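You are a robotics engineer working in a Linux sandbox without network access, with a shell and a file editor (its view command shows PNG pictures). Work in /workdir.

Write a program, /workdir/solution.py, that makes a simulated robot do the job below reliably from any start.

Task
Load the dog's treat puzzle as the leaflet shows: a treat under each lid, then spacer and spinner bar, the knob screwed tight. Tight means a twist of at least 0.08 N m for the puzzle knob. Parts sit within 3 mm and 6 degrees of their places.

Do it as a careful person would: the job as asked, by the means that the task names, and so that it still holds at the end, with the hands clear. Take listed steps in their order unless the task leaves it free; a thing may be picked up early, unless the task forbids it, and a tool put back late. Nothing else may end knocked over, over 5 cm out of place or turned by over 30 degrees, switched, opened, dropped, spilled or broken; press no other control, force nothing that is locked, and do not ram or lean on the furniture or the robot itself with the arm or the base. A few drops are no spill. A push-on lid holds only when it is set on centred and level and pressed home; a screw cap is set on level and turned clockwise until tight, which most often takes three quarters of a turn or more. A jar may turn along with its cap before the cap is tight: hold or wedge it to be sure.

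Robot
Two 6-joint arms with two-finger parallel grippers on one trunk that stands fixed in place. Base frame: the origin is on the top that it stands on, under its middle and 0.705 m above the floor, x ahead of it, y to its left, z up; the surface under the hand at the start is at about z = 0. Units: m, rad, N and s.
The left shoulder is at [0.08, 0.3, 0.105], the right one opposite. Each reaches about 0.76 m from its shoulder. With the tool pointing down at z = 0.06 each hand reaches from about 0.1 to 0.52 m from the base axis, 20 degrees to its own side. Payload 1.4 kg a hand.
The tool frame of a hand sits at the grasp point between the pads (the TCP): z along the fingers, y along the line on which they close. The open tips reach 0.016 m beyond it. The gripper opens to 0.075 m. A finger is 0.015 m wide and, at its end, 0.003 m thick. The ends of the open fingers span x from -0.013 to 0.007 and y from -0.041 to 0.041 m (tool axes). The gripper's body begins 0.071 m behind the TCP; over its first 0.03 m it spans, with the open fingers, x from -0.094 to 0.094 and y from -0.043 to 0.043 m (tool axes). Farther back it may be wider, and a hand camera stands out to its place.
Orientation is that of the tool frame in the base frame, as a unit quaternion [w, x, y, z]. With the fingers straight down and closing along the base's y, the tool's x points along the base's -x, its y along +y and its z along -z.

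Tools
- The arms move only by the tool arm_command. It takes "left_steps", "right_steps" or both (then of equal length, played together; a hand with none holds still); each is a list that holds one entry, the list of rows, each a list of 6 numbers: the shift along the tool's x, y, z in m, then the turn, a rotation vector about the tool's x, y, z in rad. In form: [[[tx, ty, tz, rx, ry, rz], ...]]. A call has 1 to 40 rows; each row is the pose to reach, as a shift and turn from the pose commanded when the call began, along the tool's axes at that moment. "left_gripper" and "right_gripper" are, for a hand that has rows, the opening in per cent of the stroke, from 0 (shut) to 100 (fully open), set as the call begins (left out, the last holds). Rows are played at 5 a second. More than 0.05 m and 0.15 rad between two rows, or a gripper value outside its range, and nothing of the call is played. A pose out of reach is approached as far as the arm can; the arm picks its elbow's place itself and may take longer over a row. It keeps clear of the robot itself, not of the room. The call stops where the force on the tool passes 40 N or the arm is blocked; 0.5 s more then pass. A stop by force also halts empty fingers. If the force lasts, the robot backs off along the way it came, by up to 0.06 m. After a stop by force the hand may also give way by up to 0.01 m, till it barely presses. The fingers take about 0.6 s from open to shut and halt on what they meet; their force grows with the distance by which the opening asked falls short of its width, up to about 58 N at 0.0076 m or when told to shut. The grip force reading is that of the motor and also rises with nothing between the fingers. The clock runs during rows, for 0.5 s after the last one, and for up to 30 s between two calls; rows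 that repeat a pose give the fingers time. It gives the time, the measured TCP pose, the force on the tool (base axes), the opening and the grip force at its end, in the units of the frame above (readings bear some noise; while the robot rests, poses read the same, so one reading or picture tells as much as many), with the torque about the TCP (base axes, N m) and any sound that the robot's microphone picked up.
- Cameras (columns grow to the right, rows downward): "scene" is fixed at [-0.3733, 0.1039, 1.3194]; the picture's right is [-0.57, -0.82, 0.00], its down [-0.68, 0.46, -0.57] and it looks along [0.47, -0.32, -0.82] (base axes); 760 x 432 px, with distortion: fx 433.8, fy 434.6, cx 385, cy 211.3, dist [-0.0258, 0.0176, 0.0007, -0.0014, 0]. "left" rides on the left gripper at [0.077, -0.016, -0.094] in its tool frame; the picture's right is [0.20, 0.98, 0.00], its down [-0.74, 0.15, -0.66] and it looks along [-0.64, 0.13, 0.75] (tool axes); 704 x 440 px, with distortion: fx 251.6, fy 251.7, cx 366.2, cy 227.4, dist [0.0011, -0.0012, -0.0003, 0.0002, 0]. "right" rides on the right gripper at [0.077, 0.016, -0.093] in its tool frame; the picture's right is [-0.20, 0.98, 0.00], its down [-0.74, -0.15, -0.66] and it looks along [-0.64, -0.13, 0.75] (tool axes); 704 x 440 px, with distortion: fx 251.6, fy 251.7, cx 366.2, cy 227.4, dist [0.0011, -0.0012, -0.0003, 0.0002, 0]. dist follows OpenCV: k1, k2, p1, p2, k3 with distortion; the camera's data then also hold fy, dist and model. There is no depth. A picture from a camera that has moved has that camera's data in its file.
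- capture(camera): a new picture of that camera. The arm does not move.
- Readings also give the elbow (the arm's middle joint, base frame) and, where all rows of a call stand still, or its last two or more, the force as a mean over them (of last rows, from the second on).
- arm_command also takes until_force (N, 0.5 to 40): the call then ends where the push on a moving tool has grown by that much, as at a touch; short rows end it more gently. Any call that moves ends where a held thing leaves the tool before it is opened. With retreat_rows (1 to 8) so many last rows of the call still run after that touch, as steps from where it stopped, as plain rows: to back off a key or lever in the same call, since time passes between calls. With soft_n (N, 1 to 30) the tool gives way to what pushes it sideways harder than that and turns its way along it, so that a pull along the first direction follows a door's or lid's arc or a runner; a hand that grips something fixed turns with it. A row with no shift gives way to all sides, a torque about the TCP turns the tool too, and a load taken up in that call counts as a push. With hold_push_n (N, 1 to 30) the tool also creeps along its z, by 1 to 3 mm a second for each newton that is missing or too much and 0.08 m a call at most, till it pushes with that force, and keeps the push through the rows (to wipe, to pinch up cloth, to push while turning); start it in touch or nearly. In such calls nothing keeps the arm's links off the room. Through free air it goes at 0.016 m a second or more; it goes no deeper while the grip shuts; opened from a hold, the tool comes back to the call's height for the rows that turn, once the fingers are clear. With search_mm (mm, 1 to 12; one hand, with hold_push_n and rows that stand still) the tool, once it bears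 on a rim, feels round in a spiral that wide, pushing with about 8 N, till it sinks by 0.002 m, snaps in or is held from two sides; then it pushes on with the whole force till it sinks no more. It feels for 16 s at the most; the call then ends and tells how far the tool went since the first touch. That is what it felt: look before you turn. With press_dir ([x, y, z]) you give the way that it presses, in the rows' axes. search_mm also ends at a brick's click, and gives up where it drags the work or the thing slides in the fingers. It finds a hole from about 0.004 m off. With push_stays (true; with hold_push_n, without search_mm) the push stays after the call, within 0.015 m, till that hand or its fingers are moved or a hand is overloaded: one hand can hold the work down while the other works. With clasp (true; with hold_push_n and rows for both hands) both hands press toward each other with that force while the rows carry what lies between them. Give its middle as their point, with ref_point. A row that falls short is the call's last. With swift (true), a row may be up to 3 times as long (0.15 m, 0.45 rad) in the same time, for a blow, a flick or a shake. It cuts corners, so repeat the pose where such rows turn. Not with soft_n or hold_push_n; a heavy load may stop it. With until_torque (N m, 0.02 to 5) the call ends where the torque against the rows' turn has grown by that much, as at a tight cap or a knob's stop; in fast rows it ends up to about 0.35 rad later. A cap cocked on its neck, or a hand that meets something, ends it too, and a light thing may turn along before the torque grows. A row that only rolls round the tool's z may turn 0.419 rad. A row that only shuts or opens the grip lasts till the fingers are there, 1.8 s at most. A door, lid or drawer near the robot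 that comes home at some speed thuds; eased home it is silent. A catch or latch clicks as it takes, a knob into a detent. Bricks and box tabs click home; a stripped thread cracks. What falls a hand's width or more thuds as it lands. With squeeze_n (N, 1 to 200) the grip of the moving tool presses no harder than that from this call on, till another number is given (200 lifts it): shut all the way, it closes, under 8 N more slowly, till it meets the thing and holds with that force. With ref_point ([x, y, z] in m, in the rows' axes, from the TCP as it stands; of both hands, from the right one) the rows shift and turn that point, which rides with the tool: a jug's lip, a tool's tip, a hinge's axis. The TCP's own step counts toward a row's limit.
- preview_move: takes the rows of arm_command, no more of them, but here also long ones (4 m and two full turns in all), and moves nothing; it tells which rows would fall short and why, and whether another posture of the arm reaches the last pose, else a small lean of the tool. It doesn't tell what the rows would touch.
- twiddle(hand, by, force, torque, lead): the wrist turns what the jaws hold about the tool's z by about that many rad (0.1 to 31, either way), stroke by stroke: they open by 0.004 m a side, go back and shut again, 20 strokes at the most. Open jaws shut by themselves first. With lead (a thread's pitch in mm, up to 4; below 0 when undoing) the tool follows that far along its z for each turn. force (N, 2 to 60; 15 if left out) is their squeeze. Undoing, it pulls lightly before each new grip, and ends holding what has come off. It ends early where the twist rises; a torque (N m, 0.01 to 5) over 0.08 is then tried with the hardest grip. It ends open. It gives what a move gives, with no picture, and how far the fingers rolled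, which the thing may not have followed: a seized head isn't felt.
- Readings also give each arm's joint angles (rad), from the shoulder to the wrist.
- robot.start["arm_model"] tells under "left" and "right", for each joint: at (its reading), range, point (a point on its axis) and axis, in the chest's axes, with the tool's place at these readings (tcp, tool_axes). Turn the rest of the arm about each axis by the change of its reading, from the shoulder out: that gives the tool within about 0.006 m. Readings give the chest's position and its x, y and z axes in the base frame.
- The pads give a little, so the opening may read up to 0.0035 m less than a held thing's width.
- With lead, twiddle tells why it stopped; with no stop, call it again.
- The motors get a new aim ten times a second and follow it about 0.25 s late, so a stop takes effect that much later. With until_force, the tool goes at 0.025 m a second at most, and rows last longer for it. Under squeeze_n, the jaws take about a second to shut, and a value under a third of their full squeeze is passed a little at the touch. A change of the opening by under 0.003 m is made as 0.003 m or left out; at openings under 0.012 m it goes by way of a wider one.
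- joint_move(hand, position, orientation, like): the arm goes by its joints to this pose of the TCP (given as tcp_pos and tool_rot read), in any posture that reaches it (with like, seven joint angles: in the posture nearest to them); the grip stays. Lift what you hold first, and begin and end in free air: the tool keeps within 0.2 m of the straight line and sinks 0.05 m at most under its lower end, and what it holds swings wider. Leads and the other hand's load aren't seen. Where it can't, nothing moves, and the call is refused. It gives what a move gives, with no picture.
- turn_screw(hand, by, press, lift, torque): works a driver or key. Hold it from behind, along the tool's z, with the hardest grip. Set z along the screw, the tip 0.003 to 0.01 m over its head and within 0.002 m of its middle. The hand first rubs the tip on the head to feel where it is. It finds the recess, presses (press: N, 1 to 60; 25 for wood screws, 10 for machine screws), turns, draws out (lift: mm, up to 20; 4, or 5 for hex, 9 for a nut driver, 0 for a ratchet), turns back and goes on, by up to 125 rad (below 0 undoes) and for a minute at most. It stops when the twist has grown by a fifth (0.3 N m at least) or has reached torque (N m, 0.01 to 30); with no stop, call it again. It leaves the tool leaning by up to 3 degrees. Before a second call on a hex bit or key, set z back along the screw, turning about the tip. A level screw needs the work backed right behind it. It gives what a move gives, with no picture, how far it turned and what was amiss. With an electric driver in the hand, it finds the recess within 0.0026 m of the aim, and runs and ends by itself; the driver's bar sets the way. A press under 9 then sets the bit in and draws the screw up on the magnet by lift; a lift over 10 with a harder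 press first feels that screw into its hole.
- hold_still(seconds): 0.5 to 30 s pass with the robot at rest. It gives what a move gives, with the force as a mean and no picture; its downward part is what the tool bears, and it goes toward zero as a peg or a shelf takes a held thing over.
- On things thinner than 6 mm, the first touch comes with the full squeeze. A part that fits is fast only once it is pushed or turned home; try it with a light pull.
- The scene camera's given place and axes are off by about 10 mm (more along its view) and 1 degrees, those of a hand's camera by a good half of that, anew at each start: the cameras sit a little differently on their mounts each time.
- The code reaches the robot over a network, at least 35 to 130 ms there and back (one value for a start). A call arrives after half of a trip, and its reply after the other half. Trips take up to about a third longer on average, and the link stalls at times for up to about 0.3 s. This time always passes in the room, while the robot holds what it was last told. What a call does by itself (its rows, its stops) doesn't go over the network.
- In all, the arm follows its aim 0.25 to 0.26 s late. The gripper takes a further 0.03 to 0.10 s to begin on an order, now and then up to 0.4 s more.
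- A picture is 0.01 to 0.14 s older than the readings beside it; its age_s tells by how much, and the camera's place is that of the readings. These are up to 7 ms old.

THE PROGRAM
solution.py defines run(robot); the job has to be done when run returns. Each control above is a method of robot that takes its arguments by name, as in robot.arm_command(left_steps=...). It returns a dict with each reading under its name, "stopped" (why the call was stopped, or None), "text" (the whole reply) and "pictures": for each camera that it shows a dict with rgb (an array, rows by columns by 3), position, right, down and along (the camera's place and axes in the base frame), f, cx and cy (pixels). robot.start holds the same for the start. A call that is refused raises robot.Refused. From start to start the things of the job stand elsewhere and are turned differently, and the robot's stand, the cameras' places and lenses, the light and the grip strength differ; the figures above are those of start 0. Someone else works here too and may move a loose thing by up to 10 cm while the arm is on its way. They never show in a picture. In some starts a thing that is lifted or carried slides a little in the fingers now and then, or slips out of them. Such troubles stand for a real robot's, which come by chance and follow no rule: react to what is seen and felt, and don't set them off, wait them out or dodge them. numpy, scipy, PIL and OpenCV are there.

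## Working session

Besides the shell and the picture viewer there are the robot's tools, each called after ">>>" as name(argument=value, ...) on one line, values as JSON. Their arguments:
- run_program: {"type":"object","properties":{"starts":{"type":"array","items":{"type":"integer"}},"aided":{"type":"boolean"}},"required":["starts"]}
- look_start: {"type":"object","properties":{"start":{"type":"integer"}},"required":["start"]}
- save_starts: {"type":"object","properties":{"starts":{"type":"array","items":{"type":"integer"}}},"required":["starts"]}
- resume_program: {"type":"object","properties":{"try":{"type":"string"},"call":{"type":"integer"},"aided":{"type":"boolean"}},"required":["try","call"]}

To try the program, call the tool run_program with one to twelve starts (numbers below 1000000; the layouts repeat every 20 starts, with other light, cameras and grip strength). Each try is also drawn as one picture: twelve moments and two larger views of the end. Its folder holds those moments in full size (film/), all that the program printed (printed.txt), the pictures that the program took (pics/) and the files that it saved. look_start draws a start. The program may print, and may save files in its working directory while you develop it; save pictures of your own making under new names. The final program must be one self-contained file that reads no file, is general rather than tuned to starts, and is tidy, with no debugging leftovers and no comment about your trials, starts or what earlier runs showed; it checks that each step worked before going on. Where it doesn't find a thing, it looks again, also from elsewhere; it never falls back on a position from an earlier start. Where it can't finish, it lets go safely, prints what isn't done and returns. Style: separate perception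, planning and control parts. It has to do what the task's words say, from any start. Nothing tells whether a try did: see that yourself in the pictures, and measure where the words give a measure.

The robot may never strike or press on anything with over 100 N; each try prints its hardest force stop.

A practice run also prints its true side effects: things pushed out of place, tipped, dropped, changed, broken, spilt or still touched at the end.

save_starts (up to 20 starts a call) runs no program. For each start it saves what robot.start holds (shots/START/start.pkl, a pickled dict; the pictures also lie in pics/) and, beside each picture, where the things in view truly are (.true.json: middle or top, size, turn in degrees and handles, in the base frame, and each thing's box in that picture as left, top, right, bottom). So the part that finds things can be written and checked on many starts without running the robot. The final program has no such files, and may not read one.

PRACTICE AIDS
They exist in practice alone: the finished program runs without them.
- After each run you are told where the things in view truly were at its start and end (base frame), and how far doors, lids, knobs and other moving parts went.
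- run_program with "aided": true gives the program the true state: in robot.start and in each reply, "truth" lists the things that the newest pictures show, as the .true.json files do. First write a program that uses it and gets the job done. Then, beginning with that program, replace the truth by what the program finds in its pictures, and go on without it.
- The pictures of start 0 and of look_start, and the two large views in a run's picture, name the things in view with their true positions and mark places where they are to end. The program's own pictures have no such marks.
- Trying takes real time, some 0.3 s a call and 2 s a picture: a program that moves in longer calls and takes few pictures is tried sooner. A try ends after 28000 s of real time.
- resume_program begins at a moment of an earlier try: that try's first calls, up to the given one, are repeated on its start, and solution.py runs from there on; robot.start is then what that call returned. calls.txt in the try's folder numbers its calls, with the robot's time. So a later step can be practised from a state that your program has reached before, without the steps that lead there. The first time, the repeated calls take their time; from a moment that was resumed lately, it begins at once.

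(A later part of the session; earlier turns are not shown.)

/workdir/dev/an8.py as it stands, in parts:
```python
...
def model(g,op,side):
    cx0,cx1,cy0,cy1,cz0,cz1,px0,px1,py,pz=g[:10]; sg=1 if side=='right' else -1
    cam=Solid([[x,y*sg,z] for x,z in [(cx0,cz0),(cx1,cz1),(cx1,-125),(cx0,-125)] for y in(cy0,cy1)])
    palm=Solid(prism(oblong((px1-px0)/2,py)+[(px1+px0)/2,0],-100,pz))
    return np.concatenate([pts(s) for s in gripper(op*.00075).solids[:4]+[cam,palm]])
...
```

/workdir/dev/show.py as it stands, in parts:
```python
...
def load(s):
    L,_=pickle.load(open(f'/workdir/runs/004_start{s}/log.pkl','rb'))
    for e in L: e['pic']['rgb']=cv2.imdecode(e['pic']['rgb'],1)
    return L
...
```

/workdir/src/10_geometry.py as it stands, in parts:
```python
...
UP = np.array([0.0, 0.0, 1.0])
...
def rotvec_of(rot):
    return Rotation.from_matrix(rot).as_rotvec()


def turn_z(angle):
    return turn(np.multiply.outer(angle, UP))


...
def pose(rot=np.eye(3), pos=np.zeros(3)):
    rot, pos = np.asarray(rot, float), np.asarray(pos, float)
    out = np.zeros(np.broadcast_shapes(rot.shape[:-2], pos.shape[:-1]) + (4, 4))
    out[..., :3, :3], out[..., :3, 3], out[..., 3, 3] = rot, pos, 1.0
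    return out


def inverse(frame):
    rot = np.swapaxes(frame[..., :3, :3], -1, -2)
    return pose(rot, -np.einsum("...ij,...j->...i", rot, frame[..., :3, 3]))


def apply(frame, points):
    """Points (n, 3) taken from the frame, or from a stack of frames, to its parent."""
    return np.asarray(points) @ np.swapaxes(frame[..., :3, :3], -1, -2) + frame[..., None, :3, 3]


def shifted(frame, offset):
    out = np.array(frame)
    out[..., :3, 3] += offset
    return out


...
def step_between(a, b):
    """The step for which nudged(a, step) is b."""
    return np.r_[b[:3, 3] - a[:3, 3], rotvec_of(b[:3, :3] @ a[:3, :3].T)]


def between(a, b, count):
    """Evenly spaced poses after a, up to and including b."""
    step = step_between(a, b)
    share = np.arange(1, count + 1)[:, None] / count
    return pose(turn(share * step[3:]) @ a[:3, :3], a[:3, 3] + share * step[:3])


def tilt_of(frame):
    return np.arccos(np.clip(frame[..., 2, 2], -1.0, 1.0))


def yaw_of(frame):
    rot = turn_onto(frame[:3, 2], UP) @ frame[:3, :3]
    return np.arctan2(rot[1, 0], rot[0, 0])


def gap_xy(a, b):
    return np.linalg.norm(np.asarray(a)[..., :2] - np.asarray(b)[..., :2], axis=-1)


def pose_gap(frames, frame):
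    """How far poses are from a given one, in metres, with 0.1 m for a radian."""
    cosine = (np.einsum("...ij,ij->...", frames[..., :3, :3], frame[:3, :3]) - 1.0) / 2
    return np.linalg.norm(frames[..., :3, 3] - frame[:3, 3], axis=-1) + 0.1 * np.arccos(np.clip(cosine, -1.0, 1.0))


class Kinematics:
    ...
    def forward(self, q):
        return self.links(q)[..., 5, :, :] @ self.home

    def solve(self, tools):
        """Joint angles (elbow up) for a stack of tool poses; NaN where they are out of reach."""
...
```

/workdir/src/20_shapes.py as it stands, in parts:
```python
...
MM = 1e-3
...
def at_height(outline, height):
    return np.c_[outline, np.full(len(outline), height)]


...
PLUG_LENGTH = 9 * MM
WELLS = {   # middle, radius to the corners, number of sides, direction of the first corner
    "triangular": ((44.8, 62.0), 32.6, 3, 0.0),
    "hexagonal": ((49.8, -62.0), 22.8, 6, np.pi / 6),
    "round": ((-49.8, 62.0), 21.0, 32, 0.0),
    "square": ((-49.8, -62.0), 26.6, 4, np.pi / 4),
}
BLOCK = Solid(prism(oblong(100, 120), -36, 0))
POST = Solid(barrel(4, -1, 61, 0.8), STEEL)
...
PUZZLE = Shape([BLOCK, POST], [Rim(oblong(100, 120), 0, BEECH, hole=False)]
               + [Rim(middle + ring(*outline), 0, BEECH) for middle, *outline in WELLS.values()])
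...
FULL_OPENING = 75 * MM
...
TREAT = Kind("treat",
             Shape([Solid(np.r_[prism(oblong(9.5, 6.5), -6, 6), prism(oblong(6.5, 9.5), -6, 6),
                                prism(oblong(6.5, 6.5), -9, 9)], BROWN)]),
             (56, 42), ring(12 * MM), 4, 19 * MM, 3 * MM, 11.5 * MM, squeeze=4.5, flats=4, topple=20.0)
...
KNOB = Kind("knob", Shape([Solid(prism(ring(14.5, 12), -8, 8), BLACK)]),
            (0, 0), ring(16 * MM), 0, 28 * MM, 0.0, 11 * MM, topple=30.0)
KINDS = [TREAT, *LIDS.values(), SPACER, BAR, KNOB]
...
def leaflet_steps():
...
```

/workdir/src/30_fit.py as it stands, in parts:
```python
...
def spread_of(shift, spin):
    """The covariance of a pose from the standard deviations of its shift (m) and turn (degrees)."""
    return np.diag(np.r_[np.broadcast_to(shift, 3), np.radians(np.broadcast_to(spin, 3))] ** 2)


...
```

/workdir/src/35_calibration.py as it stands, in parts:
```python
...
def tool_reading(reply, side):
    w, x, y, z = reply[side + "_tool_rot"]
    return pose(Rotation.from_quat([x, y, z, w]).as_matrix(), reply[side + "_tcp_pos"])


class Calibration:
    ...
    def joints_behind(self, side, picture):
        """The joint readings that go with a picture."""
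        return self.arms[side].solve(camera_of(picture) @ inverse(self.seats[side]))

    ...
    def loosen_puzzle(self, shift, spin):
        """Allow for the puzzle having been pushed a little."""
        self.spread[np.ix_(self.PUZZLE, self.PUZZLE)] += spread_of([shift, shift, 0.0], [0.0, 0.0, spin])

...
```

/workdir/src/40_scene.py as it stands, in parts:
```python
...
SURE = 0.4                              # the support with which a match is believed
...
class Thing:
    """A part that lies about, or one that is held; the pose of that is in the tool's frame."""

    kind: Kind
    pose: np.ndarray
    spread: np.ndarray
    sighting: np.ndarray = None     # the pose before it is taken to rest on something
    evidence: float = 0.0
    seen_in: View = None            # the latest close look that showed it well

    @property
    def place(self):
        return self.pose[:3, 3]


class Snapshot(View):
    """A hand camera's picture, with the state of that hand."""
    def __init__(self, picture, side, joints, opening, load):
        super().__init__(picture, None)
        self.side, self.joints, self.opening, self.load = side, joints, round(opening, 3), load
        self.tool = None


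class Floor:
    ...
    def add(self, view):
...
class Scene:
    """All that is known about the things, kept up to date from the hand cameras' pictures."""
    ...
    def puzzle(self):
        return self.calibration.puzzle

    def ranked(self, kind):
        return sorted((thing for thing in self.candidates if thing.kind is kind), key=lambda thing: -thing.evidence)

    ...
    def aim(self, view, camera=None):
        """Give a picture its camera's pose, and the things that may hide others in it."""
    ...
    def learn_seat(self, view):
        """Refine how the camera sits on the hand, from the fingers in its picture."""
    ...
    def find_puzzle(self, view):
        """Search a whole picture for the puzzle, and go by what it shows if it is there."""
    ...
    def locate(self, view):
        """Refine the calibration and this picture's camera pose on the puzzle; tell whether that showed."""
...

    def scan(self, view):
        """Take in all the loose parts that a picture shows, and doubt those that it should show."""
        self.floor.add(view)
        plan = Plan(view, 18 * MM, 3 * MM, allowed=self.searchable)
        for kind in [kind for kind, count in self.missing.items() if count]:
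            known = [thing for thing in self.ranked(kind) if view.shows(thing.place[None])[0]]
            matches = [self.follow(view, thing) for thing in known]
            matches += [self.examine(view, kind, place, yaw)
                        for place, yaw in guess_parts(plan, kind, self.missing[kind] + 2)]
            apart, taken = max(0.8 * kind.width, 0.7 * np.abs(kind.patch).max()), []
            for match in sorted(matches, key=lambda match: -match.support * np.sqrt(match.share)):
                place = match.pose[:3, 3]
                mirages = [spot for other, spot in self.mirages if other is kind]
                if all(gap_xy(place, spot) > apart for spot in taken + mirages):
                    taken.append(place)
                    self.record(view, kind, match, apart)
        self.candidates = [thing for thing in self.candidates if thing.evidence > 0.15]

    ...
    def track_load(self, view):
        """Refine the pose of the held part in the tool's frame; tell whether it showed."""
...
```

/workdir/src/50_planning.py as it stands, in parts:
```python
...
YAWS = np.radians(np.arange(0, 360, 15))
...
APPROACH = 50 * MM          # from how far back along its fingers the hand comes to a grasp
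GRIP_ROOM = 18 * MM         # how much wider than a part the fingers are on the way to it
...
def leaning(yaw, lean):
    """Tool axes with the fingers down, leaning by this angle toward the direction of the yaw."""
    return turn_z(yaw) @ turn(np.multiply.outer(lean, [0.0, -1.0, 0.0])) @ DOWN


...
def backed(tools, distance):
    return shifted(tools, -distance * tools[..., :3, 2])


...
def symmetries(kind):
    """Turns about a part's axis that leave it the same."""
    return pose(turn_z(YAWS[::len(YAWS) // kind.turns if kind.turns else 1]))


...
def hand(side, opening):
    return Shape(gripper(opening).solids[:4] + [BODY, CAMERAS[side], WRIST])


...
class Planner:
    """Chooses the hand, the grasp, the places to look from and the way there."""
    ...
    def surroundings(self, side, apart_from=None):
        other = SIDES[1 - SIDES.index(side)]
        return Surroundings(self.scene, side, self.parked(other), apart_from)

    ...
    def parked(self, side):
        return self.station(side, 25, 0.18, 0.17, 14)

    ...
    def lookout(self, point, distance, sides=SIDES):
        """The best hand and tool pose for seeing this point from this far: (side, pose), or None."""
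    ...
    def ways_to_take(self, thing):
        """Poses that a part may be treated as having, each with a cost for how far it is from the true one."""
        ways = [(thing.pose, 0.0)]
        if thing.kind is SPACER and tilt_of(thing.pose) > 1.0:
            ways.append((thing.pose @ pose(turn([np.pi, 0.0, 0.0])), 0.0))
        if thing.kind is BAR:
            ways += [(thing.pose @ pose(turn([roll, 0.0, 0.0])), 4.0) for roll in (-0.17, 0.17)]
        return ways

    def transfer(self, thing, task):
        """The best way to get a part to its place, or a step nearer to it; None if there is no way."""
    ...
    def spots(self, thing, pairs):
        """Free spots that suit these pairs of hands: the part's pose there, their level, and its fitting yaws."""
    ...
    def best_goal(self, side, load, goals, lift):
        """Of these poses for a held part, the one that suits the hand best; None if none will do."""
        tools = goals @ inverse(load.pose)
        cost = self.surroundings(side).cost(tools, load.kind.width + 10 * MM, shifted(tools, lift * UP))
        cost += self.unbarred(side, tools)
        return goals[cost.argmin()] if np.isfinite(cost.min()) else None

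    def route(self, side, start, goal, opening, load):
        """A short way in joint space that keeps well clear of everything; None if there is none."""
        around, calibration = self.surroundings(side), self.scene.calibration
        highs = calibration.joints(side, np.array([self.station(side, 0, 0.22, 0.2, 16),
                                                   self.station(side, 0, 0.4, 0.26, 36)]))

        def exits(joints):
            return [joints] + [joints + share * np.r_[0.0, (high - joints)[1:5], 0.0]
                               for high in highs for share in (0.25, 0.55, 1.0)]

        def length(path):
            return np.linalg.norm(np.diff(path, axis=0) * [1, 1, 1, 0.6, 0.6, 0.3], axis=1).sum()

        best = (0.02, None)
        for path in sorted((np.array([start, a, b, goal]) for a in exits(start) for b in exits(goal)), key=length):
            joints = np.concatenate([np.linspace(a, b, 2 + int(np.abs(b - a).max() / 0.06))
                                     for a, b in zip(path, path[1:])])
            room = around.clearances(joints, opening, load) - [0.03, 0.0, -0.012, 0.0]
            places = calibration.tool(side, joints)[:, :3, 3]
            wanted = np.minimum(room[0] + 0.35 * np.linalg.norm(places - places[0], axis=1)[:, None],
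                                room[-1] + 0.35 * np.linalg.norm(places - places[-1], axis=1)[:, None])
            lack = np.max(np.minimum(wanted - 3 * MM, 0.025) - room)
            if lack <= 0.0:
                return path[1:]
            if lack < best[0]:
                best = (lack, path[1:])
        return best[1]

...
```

```bash
cd /workdir && python3 - <<'E'
def sub(f,a,b,n=1):
    s=open(f).read(); assert s.count(a)>=1,(f,a); open(f,'w').write(s.replace(a,b) if n==0 else s.replace(a,b,n))
f='src/50_planning.py'
sub(f,"4.0) for roll in (-0.17, 0.17)]","25 * abs(roll))\n                     for roll in (-0.26, -0.13, 0.13, 0.26)]")
f='src/20_shapes.py'
sub(f,'''    "triangular": ((44.8, 62.0), 32.6, 3, 0.0),
    "hexagonal": ((49.8, -62.0), 22.8, 6, np.pi / 6),
    "round": ((-49.8, 62.0), 21.0, 32, 0.0),
    "square": ((-49.8, -62.0), 26.6, 4, np.pi / 4),
''','''    "hexagonal": ((49.8, -62.0), 22.8, 6, np.pi / 6),
    "triangular": ((44.8, 62.0), 32.6, 3, 0.0),
    "square": ((-49.8, -62.0), 26.6, 4, np.pi / 4),
    "round": ((-49.8, 62.0), 21.0, 32, 0.0),
''')
f='src/40_scene.py'
sub(f,'''    def scan(self, view):''','''    def scan(self, view, kinds=KINDS):''')
sub(f,"for kind in [kind for kind, count in self.missing.items() if count]:","for kind in [kind for kind in kinds if self.missing[kind]]:")
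sub(f,"    seen_in: View = None            # the latest close look that showed it well\n","    seen_in: View = None            # the latest close look that showed it well\n    looks: int = 0                  # how often a hand has gone to look at it in vain\n")
open(f,'a').write('''
    def measure(self, view, kind, place):
        """Match a part that should lie at this place in the puzzle's frame; the match's pose is in that frame."""
        screens = view.screens
        if kind is TREAT:
            view.screens = [screen for screen in screens if screen[0] is not PUZZLE]
        match = fit(view, kind.shape, self.puzzle @ place, spread_of([2 * MM, 2 * MM, 2 * MM], 4.0))
        view.screens, match.pose = screens, inverse(self.puzzle) @ match.pose
        return match
''')
E
cat > src/60_control.py <<'E'


# ----------------------------------------------------------------------------
# Control: moving an arm
# ----------------------------------------------------------------------------

class Setback(Exception):
    """A step has gone wrong, but may be tried again."""


class Arm:
    """Moves one arm along joint paths, making up for the friction and the play in its joints."""

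    FRICTION = np.array([4.0, 13.0, 10.0, 9.0, 5.5, 7.0]) * 1e-3    # rad by which a joint trails its command
    PLAY = np.radians([0.17, 0.05, 0.05, 0.05, 0.05, 0.05])         # by which a link trails its joint's reading
    DEAD_BAND = np.array([0.8, 1.5, 1.2, 1.2, 1.5, 4.0]) * 1e-3     # smaller moves are not worth making

    def __init__(self, robot, calibration, side):
        self.robot, self.calibration, self.side, self.model = robot, calibration, side, calibration.arms[side]
        self.reply = robot.start
        self.angles = self.model.solve(tool_reading(self.reply, side))
        self.command = None                 # the pose that the robot was last told, if that is known
        self.leads = np.array([-self.FRICTION, self.FRICTION])
        self.play = np.zeros(6)
        self.trim = np.zeros(6)             # what the latest picture adds to the calibration
        self.load = None

    @property
    def joints(self):
        return self.angles - self.play

    @property
    def tool(self):
        return self.calibration.tool(self.side, self.joints + self.trim)

    @property
    def opening(self):
        return self.reply[self.side + "_gripper_width"]

    def note(self, angles):
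        self.play = np.clip(self.play + angles - self.angles, -self.PLAY, self.PLAY)
        self.angles = angles

    def take(self, reply):
        self.reply = reply
        self.note(self.model.solve(tool_reading(reply, self.side)))
        if reply["stopped"]:
            self.command = None
            raise Setback(reply["stopped"])

    def sync(self):
        """Make sure of the commanded pose by naming it outright; the hand must be in free air."""
        tool = self.model.forward(self.angles + self.leads.mean(axis=0))
        x, y, z, w = Rotation.from_matrix(tool[:3, :3]).as_quat().tolist()
        self.command = tool
        try:
            self.take(self.robot.joint_move(hand=self.side, position=tool[:3, 3].tolist(), orientation=[w, x, y, z],
                                            like=list(self.reply[self.side + "_joint angles"])))
        except self.robot.Refused:
            pass

    def send(self, rows, **options):
        """Play rows of joint commands, in as many calls and with as many rows between as the limits demand."""
        if self.command is None:
            self.command = self.model.forward(self.angles + self.leads.mean(axis=0))
        tools = []
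        for tool in self.model.forward(np.clip(rows, self.model.limits[:, 0] + 0.003, self.model.limits[:, 1] - 0.003)):
            last = tools[-1] if tools else self.command
            shift, spin = np.linalg.norm(step_between(last, tool).reshape(2, 3), axis=1)
            tools += list(between(last, tool, 1 + int(max(shift / 0.048, spin / 0.145))))
        while tools:
            steps = inverse(self.command) @ np.array(tools[:40])
            steps = np.c_[steps[:, :3, 3], rotvec_of(steps[:, :3, :3])]
            count = np.argmax(np.r_[np.linalg.norm(steps[:, 3:], axis=1), 9.0] > 2.8)
            self.command, tools = tools[count - 1], tools[count:]
            self.take(self.robot.arm_command(**{self.side + "_steps": [steps[:count].tolist()]}, **options))

    def paced(self, path, pace):
        """Rows along a joint path, easing in and out; at a pace of 1 they are nearly as long as they may be."""
        fine = np.concatenate([np.linspace(a, b, 8, endpoint=False) for a, b in zip(path, path[1:])] + [path[-1:]])
        tools = self.model.forward(fine)
        shift = np.linalg.norm(np.diff(tools[:, :3, 3], axis=0), axis=1)
        spin = np.linalg.norm(rotvec_of(np.swapaxes(tools[:-1, :3, :3], 1, 2) @ tools[1:, :3, :3]), axis=1)
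        effort = np.r_[0.0, np.cumsum(np.maximum(shift / 0.04, spin / 0.125) + 1e-9)]
        speeds = np.zeros(0)
        while speeds.sum() < effort[-1]:
            rank = np.arange(1, len(speeds) + 2)
            speeds = np.minimum(pace, np.minimum(0.35 * rank, 0.25 * rank[::-1]))
        marks = np.cumsum(speeds) / speeds.sum() * effort[-1]
        return np.array([np.interp(marks, effort, column) for column in fine.T]).T

    def follow(self, path, pace=1.0, touching=False, **options):
        """Go through these joint waypoints. A move in free air teaches how far the joints trail."""
        path = np.vstack([self.joints, path])
        rows = self.paced(path, pace)
        ways = np.sign(np.diff(np.vstack([path[0], rows]), axis=0)) * (np.ptp(path, axis=0) > self.DEAD_BAND)
        sag, way = self.leads.mean(axis=0), ways[-1]
        plays = np.where(ways == 0, self.play, ways * self.PLAY)
        commands = rows + plays + sag + ways * (self.leads[1] - sag)
        if len(rows) > 3:
            self.play, self.angles = plays[-3], self.joints + plays[-3]
        self.send(np.vstack([commands, commands[-1], rows[-1] + plays[-1] + sag]), **options)
        self.play = np.where(np.ptp(path, axis=0) > 0.02, plays[-1], self.play)
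        if not touching:
            usual = np.array([-self.FRICTION, self.FRICTION])
            self.leads = usual + (self.leads - usual) * np.exp(-np.abs(path[-1] - path[0]).max())
            short = np.clip(rows[-1] + plays[-1] - self.angles, -0.006, 0.006)
            self.leads += np.array([way < 0, way > 0]) * 0.6 * short

    def glide(self, tools, pace=0.5, **options):
        """Go in straight lines through these tool poses, as far as they are in reach."""
        poses = [self.tool, *tools]
        line = np.concatenate([between(a, b, 1 + int(pose_gap(a, b) / 0.01)) for a, b in zip(poses, poses[1:])])
        joints = self.calibration.joints(self.side, line) - self.trim
        joints = joints[np.cumsum(np.isnan(joints).any(axis=1)) == 0]
        if len(joints):
            self.follow(joints, pace, **options)

    def reach(self, tool, tolerance, tries=3):
        """Bring the TCP to a nearby pose, correcting till it is within the tolerance."""
        for _ in range(tries):
            if np.linalg.norm(self.tool[:3, 3] - tool[:3, 3]) > tolerance or pose_gap(self.tool, tool) > 3 * MM:
                self.glide([tool], 0.3)

    def fingers(self, opening):
        return {self.side + "_gripper": float(np.clip(100 * opening / FULL_OPENING, 0.0, 100.0))}

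    def stay(self, rows=1, **options):
        self.take(self.robot.arm_command(**{self.side + "_steps": [[[0.0] * 6] * rows]}, **options))

    def grip(self, squeeze):
        self.stay(2, squeeze_n=squeeze, **self.fingers(0.0))

    def let_go(self, opening):
        self.load = None
        self.stay(2, **self.fingers(opening))

    def snapshot(self):
        """A picture from the hand's camera, taken once the arm has come to rest."""
        for _ in range(3):
            picture = self.robot.capture(camera=self.side)["pictures"][self.side]
            angles = self.calibration.joints_behind(self.side, picture)
            creep = np.abs(angles - self.angles).max()
            self.note(angles)
            if creep < 0.0015:
                break
            self.take(self.robot.hold_still(seconds=0.5))
        return Snapshot(picture, self.side, self.joints, self.opening, self.load)

    def trust(self, view):
        """Take the tool to be where this picture, the latest, has placed it."""
        self.trim = np.nan_to_num(self.calibration.joints(self.side, view.tool) - view.joints)
E
cat > src/70_job.py <<'E'


# ----------------------------------------------------------------------------
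# Control: the job
# ----------------------------------------------------------------------------

class GiveUp(Exception):
    """The job cannot be finished."""


class Job:
    # Stations (azimuth, radius, height, lean) from which each hand first looks round, and further ones.
    SURVEY = [(70, 0.22, 0.24, 28), (15, 0.22, 0.24, 28), (-40, 0.22, 0.24, 28),
              (-45, 0.15, 0.14, 4), (15, 0.15, 0.14, 4), (75, 0.15, 0.14, 4)]
    SECOND_SURVEY = [(40, 0.2, 0.26, 34), (-12, 0.2, 0.26, 34), (-62, 0.2, 0.26, 34), (-20, 0.2, 0.18, 12)]

    def __init__(self, robot):
        self.robot, self.scene = robot, Scene(robot.start)
        self.arms = {side: Arm(robot, self.scene.calibration, side) for side in SIDES}
        self.planner = Planner(self.scene, lambda side: self.arms[side].tool)
        self.to_do = leaflet_steps()
        self.busy = None        # the arm that is not parked
        self.last_seen = {}     # where each kind of part was last had to do with

    # Getting about

    def travel(self, side, tool, opening=None):
        """Bring a hand to a pose by a clear way, after parking the other one."""
        arm = self.arms[side]
        if self.busy not in (None, arm):
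            self.park()
        self.busy, arm.trim = arm, np.zeros(6)
        goal = self.scene.calibration.joints(side, tool)
        path = None if np.isnan(goal).any() else self.planner.route(
            side, arm.joints, goal, max(arm.opening, opening or 0.0), arm.load)
        if path is not None:
            arm.follow(path, 0.75 if arm.load else 1.0, **({} if opening is None else arm.fingers(opening)))
        if path is None or pose_gap(arm.tool, tool) > 0.015:
            self.planner.barred.append((side, tool))
            raise Setback("the hand cannot get there")
        return arm

    def park(self):
        self.travel(self.busy.side, self.planner.parked(self.busy.side), FULL_OPENING)
        self.busy = None

    def look(self, arm):
        view = arm.snapshot()
        view.located = self.scene.locate(view)
        arm.trust(view)
        return view

    def look_at(self, point, distance, sides=SIDES):
        """Go and look at a point; None if no hand can."""
        choice = self.planner.lookout(point, distance, sides)
        return choice and self.look(self.travel(*choice, FULL_OPENING))

    # Finding things

    def draw_in(self):
        """Bring both hands up and in from wherever they start, and park them."""
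        for side, arm in self.arms.items():
            x, y, _ = arm.tool[:3, 3] - arm.model.base
            azimuth = np.degrees(np.arctan2(y if side == "left" else -y, x))
            poses = [self.planner.station(side, azimuth, 0.25, 0.2, 20), self.planner.parked(side)]
            arm.sync()
            arm.follow(self.scene.calibration.joints(side, np.array(poses)))

    def survey(self):
        """Look round with both hands: calibrate the cameras and the arms, and find the puzzle and the parts."""
        scene, views = self.scene, []
        for stations in (self.SURVEY, self.SECOND_SURVEY):
            for side in SIDES[::-1]:
                for station in stations:
                    views.append(self.travel(side, self.planner.station(side, *station), FULL_OPENING).snapshot())
                    scene.learn_seat(views[-1])
            if any(scene.find_puzzle(view) for view in sorted(views, key=lambda view: abs(view.eye[1]))):
                break
        else:
            raise GiveUp("the puzzle is nowhere to be seen")
        unplaced = views
        for _ in range(2):
            unplaced = [view for view in unplaced if not scene.locate(view)]
        for side in SIDES:
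            if sum(view.side == side for view in views if view not in unplaced) < 2:
                self.look_at(scene.puzzle[:3, 3], 0.3, [side])
        scene.stage = scene.puzzle
        for view in views:
            scene.aim(view)
            scene.floor.add(view)
        for view in views:
            scene.scan(view)

    def find(self, kind):
        """A loose part of this kind that a close look has shown."""
        scene = self.scene
        grid = apply(scene.stage, at_height(np.mgrid[-0.16:0.25:0.18, -0.45:0.5:0.18].reshape(2, -1).T, -0.02))
        grid = sorted(grid, key=lambda point: gap_xy(point, self.last_seen.get(kind, scene.puzzle[:3, 3])))
        while grid:
            things = [thing for thing in scene.ranked(kind) if thing.looks < 2 and thing.evidence > 0.25]
            for thing in things[:scene.missing[kind]]:
                if thing.seen_in and thing.evidence > SURE:
                    return thing
            if things:
                things[0].looks += 1
                view = self.look_at(things[0].place, 0.15 + 0.03 * things[0].looks)
            else:
                view = self.look_at(grid.pop(0), 0.27)
            if view:
                scene.scan(view)
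        raise GiveUp(f"no {kind.name} is to be found")

    def confirm(self, arm, thing, kinds=KINDS):
        """Look at a part again; it may have been moved meanwhile."""
        view = self.look(arm)
        self.scene.scan(view, kinds)
        if thing.seen_in is not view:
            thing.seen_in = None
            raise Setback(f"the {thing.kind.name} is not where it was")

    # Picking up and setting down

    def pick(self, thing, task):
        """Take a part in hand. Returns the arm and the plan."""
        kind = thing.kind
        self.last_seen[kind] = thing.place
        for looks in range(5):
            plan = self.planner.transfer(thing, task)
            if plan is None:
                thing.seen_in, thing.looks = None, thing.looks + 1
                raise Setback(f"no grasp suits the {kind.name}")
            arm, hover = self.arms[plan.side], backed(plan.tool, APPROACH)
            if looks and pose_gap(hover, arm.tool) < 0.03:
                break
            self.confirm(self.travel(plan.side, hover, kind.width + GRIP_ROOM), thing)
        else:
            raise Setback(f"the {kind.name} looks different each time")
        arm.glide([hover, plan.tool] if pose_gap(hover, arm.tool) > 6 * MM else [plan.tool], 0.4)
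        expected = thing.place
        self.confirm(arm, thing, [kind])
        plan.tool = shifted(plan.tool, thing.place - expected)
        arm.reach(plan.tool, 1.5 * MM, 2)
        if pose_gap(arm.tool, plan.tool) > 8 * MM:
            self.planner.barred.append((arm.side, plan.tool))
            raise Setback(f"the hand does not get to the {kind.name}")
        arm.grip(kind.squeeze)
        self.scene.candidates.remove(thing)
        if not -5 * MM < arm.opening - kind.width < 7 * MM:
            self.scene.mirages.append((kind, thing.place))
            raise Setback(f"the fingers did not close on the {kind.name}")
        held = inverse(arm.tool) @ shifted(plan.part, thing.place - expected)
        held[1, 3] -= apply(held, [kind.hold * UP])[0, 1]
        tilt = 1.0 if tilt_of(thing.pose) < 0.03 else 5.0
        arm.load = Thing(kind, held, spread_of([1.2 * MM, 0.4 * MM, 1.2 * MM], [tilt, tilt, 3.0]))
        arm.glide([shifted(arm.tool, 4 * MM * UP), backed(arm.tool, APPROACH)], 0.4)
        self.scene.track_load(self.look(arm))
        return arm, plan

    def bring(self, arm, part, tolerance):
        arm.reach(part @ inverse(arm.load.pose), tolerance)

    def release(self, arm, room, rise=3 * MM):
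        """Open the fingers by this much and draw back, first straight up."""
        arm.let_go(max(arm.opening, arm.load.kind.width - 1 * MM) + room)
        above = shifted(arm.tool, rise * UP)
        arm.glide([above, backed(above, APPROACH - rise)], 0.4, touching=True)

    def set_down(self, arm, part, level):
        """Put the held part on a flat spot, and see how it has come to lie."""
        kind = arm.load.kind
        self.last_seen[kind] = part[:3, 3]
        self.travel(arm.side, backed(part @ inverse(arm.load.pose), 0.025))
        self.scene.track_load(self.look(arm))
        arm.glide([shifted(part, -2 * MM * UP) @ inverse(arm.load.pose)], 0.2, touching=True)
        self.release(arm, GRIP_ROOM)
        upright = pose(turn_z(yaw_of(part)), np.r_[part[:2, 3], level + kind.foot])
        self.scene.candidates.append(Thing(kind, upright, spread_of(6 * MM, 10.0), upright, 0.5))
        self.scene.scan(self.look(arm))

    # Fitting a part

    def aimed(self, goal, height):
        return shifted(self.scene.puzzle @ goal, height * UP)

    def line_up(self, arm, goal, height, tolerance):
        """Hold the part at this height over its goal, correcting by sight till it is within the tolerance."""
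        for _ in range(5):
            view = self.look(arm)
            if not view.located and not (self.scene.find_puzzle(view) and self.look(arm).located):
                raise Setback("the puzzle is not where it was")
            if not self.scene.track_load(view) and arm.opening < arm.load.kind.width - 5 * MM:
                raise Setback(f"the {arm.load.kind.name} has slipped out")
            miss = step_between(view.tool @ arm.load.pose, self.aimed(goal, height))
            if np.hypot(*miss[:2]) < tolerance and abs(miss[2]) < 2.5 * MM and np.linalg.norm(miss[3:]) < 0.03:
                return
            self.bring(arm, self.aimed(goal, height), 0.7 * tolerance)

    def height_over(self, arm, goal):
        return (arm.tool @ arm.load.pose)[2, 3] - self.aimed(goal, 0.0)[2, 3]

    def lower(self, arm, goal, height, pace=0.12):
        arm.glide([self.aimed(goal, height) @ inverse(arm.load.pose)], pace, touching=True)

    def drop_in(self, arm, task, goal):
        """Let a treat go as low in its well as the fingers reach."""
        self.line_up(arm, goal, task.entry + 5 * MM, 1.5 * MM)
        sink = self.planner.sink(task, self.aimed(goal, task.release) @ inverse(arm.load.pose), arm.opening + 6 * MM)
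        self.lower(arm, goal, task.release - sink, 0.2)
        self.release(arm, 5 * MM, sink + 3 * MM)

    def engage(self, arm, task, goal):
        """Get a part started on the post or in its well."""
        for _ in range(5):
            self.line_up(arm, goal, task.entry + 3.5 * MM, 0.6 * MM if task.entry > PLUG_LENGTH else 0.9 * MM)
            self.lower(arm, goal, task.entry - 9 * MM)
            if self.height_over(arm, goal) < task.entry - 4.5 * MM or task.kind is KNOB:
                return
            self.scene.track_load(self.look(arm))
            arm.glide([shifted(arm.tool, 4 * MM * UP)], 0.2, touching=True)
        raise Setback(f"the {task.name} does not go in")

    def slide_home(self, arm, task, goal):
        self.engage(arm, task, goal)
        self.lower(arm, goal, -2.5 * MM, 0.2)
        self.scene.track_load(self.look(arm))
        self.release(arm, 12 * MM)

    def screw_on(self, arm, task, goal):
        self.engage(arm, task, goal)
        self.scene.track_load(self.look(arm))
        arm.load, arm.command = None, None
        arm.take(self.robot.twiddle(hand=arm.side, by=20.0, force=15.0, torque=0.13, lead=1.25))
        arm.glide([backed(arm.tool, 0.035)], 0.4, touching=True)

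    def install(self, arm, task):
        """Fit the held part in its place, and check that it sits there."""
        scene, kind = self.scene, task.kind
        self.last_seen[kind] = (scene.puzzle @ task.place)[:3, 3]
        goals = shifted(scene.puzzle @ task.place @ symmetries(kind), task.release * UP)
        best = self.planner.best_goal(arm.side, arm.load, goals, task.entry - task.release + 0.015)
        if best is None:
            raise Setback(f"the {kind.name} cannot be fitted as it is held")
        goal = inverse(scene.puzzle) @ shifted(best, -task.release * UP)
        self.travel(arm.side, self.aimed(goal, task.entry + 0.013) @ inverse(arm.load.pose))
        {TREAT: self.drop_in, KNOB: self.screw_on}.get(kind, self.slide_home)(arm, task, goal)
        scene.calibration.loosen_puzzle(0.3 * MM, 0.1)
        match = scene.measure(self.look(arm), kind, goal)
        scene.missing[kind] -= 1
        if kind is not TREAT:
            scene.fitted.append((kind, goal))

    def recover(self):
        """After a setback, put down what the busy hand still holds and get it into free air."""
        arm = self.busy
        if arm is None:
            return
        if arm.load and arm.opening < arm.load.kind.width - 5 * MM:
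            self.last_seen[arm.load.kind], arm.load = arm.tool[:3, 3], None
        if arm.load is None:
            arm.let_go(max(arm.opening, 0.03) + 5 * MM)
        arm.glide([shifted(backed(arm.tool, 0.02), 0.015 * UP)], 0.4, touching=True)
        arm.sync()
        if arm.load:
            self.set_down(arm, *self.planner.put_aside(arm.side, arm.load, arm.tool))

    def do(self, task):
        for _ in range(10):
            try:
                arm, plan = self.pick(self.find(task.kind), task)
                if plan.level is None:
                    return self.install(arm, task)
                self.set_down(arm, plan.goal, plan.level)
            except Setback:
                self.recover()
        raise GiveUp(f"the {task.name} would not go in its place")

    def load_puzzle(self):
        self.draw_in()
        self.survey()
        while self.to_do:
            self.do(self.to_do[0])
            self.to_do.pop(0)

    def clear_hands(self):
        self.recover()
        if self.busy:
            self.park()


def run(robot):
    job = Job(robot)
    try:
        job.load_puzzle()
    except (GiveUp, Setback, robot.Refused) as reason:
        print(f"Stopped: {reason}. Not done: {', '.join(task.name for task in job.to_do)}.")
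    try:
        job.clear_hands()
    except (GiveUp, Setback, robot.Refused) as reason:
        print(f"The hands may not be clear: {reason}.")
E
python3 - <<'E'
def sub(f,a,b,n=1):
    s=open(f).read(); assert s.count(a)>=1,(f,a); open(f,'w').write(s.replace(a,b) if n==0 else s.replace(a,b,n))
f='/workdir/src/50_planning.py'
sub(f,'''    def route(self''','''    def put_aside(self, side, load, tool):
        """A pose in which to set a held part down, as upright as can be, and the level there."""
        kind, around, options = load.kind, self.surroundings(side), []
        leans = np.radians(np.arange(-36, 37, 6))
        tools = pose(leaning(YAWS[:, None], leans))
        parts = tools @ load.pose
        for spot, level, flat in self.spots(Thing(kind, tool @ load.pose, load.spread), [(side, side)]):
            place = spot[:3, 3] - parts[..., :3, 3]
            place[..., 2] = level - apply(parts, kind.shape.corners)[..., 2].min(axis=-1)
            yaws = np.round(np.arctan2(parts[..., 1, 0], parts[..., 0, 0]) / YAWS[1]).astype(int)
            cost = around.cost(shifted(tools, place + 2 * MM * UP), kind.width + GRIP_ROOM) + 10 * tilt_of(parts)
            cost = np.where(flat[yaws], cost, np.inf)
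            options.append((cost.min(), shifted(parts, place).reshape(-1, 4, 4)[cost.argmin()], level))
        cost, part, level = min(options, key=lambda option: option[0], default=(np.inf, None, None))
        return (part, level) if np.isfinite(cost) else None

    def route(self''')
sub('/workdir/src/40_scene.py','        self.tool = None\n','        self.tool, self.located = None, False\n')
E
```

```text
(no output)
```

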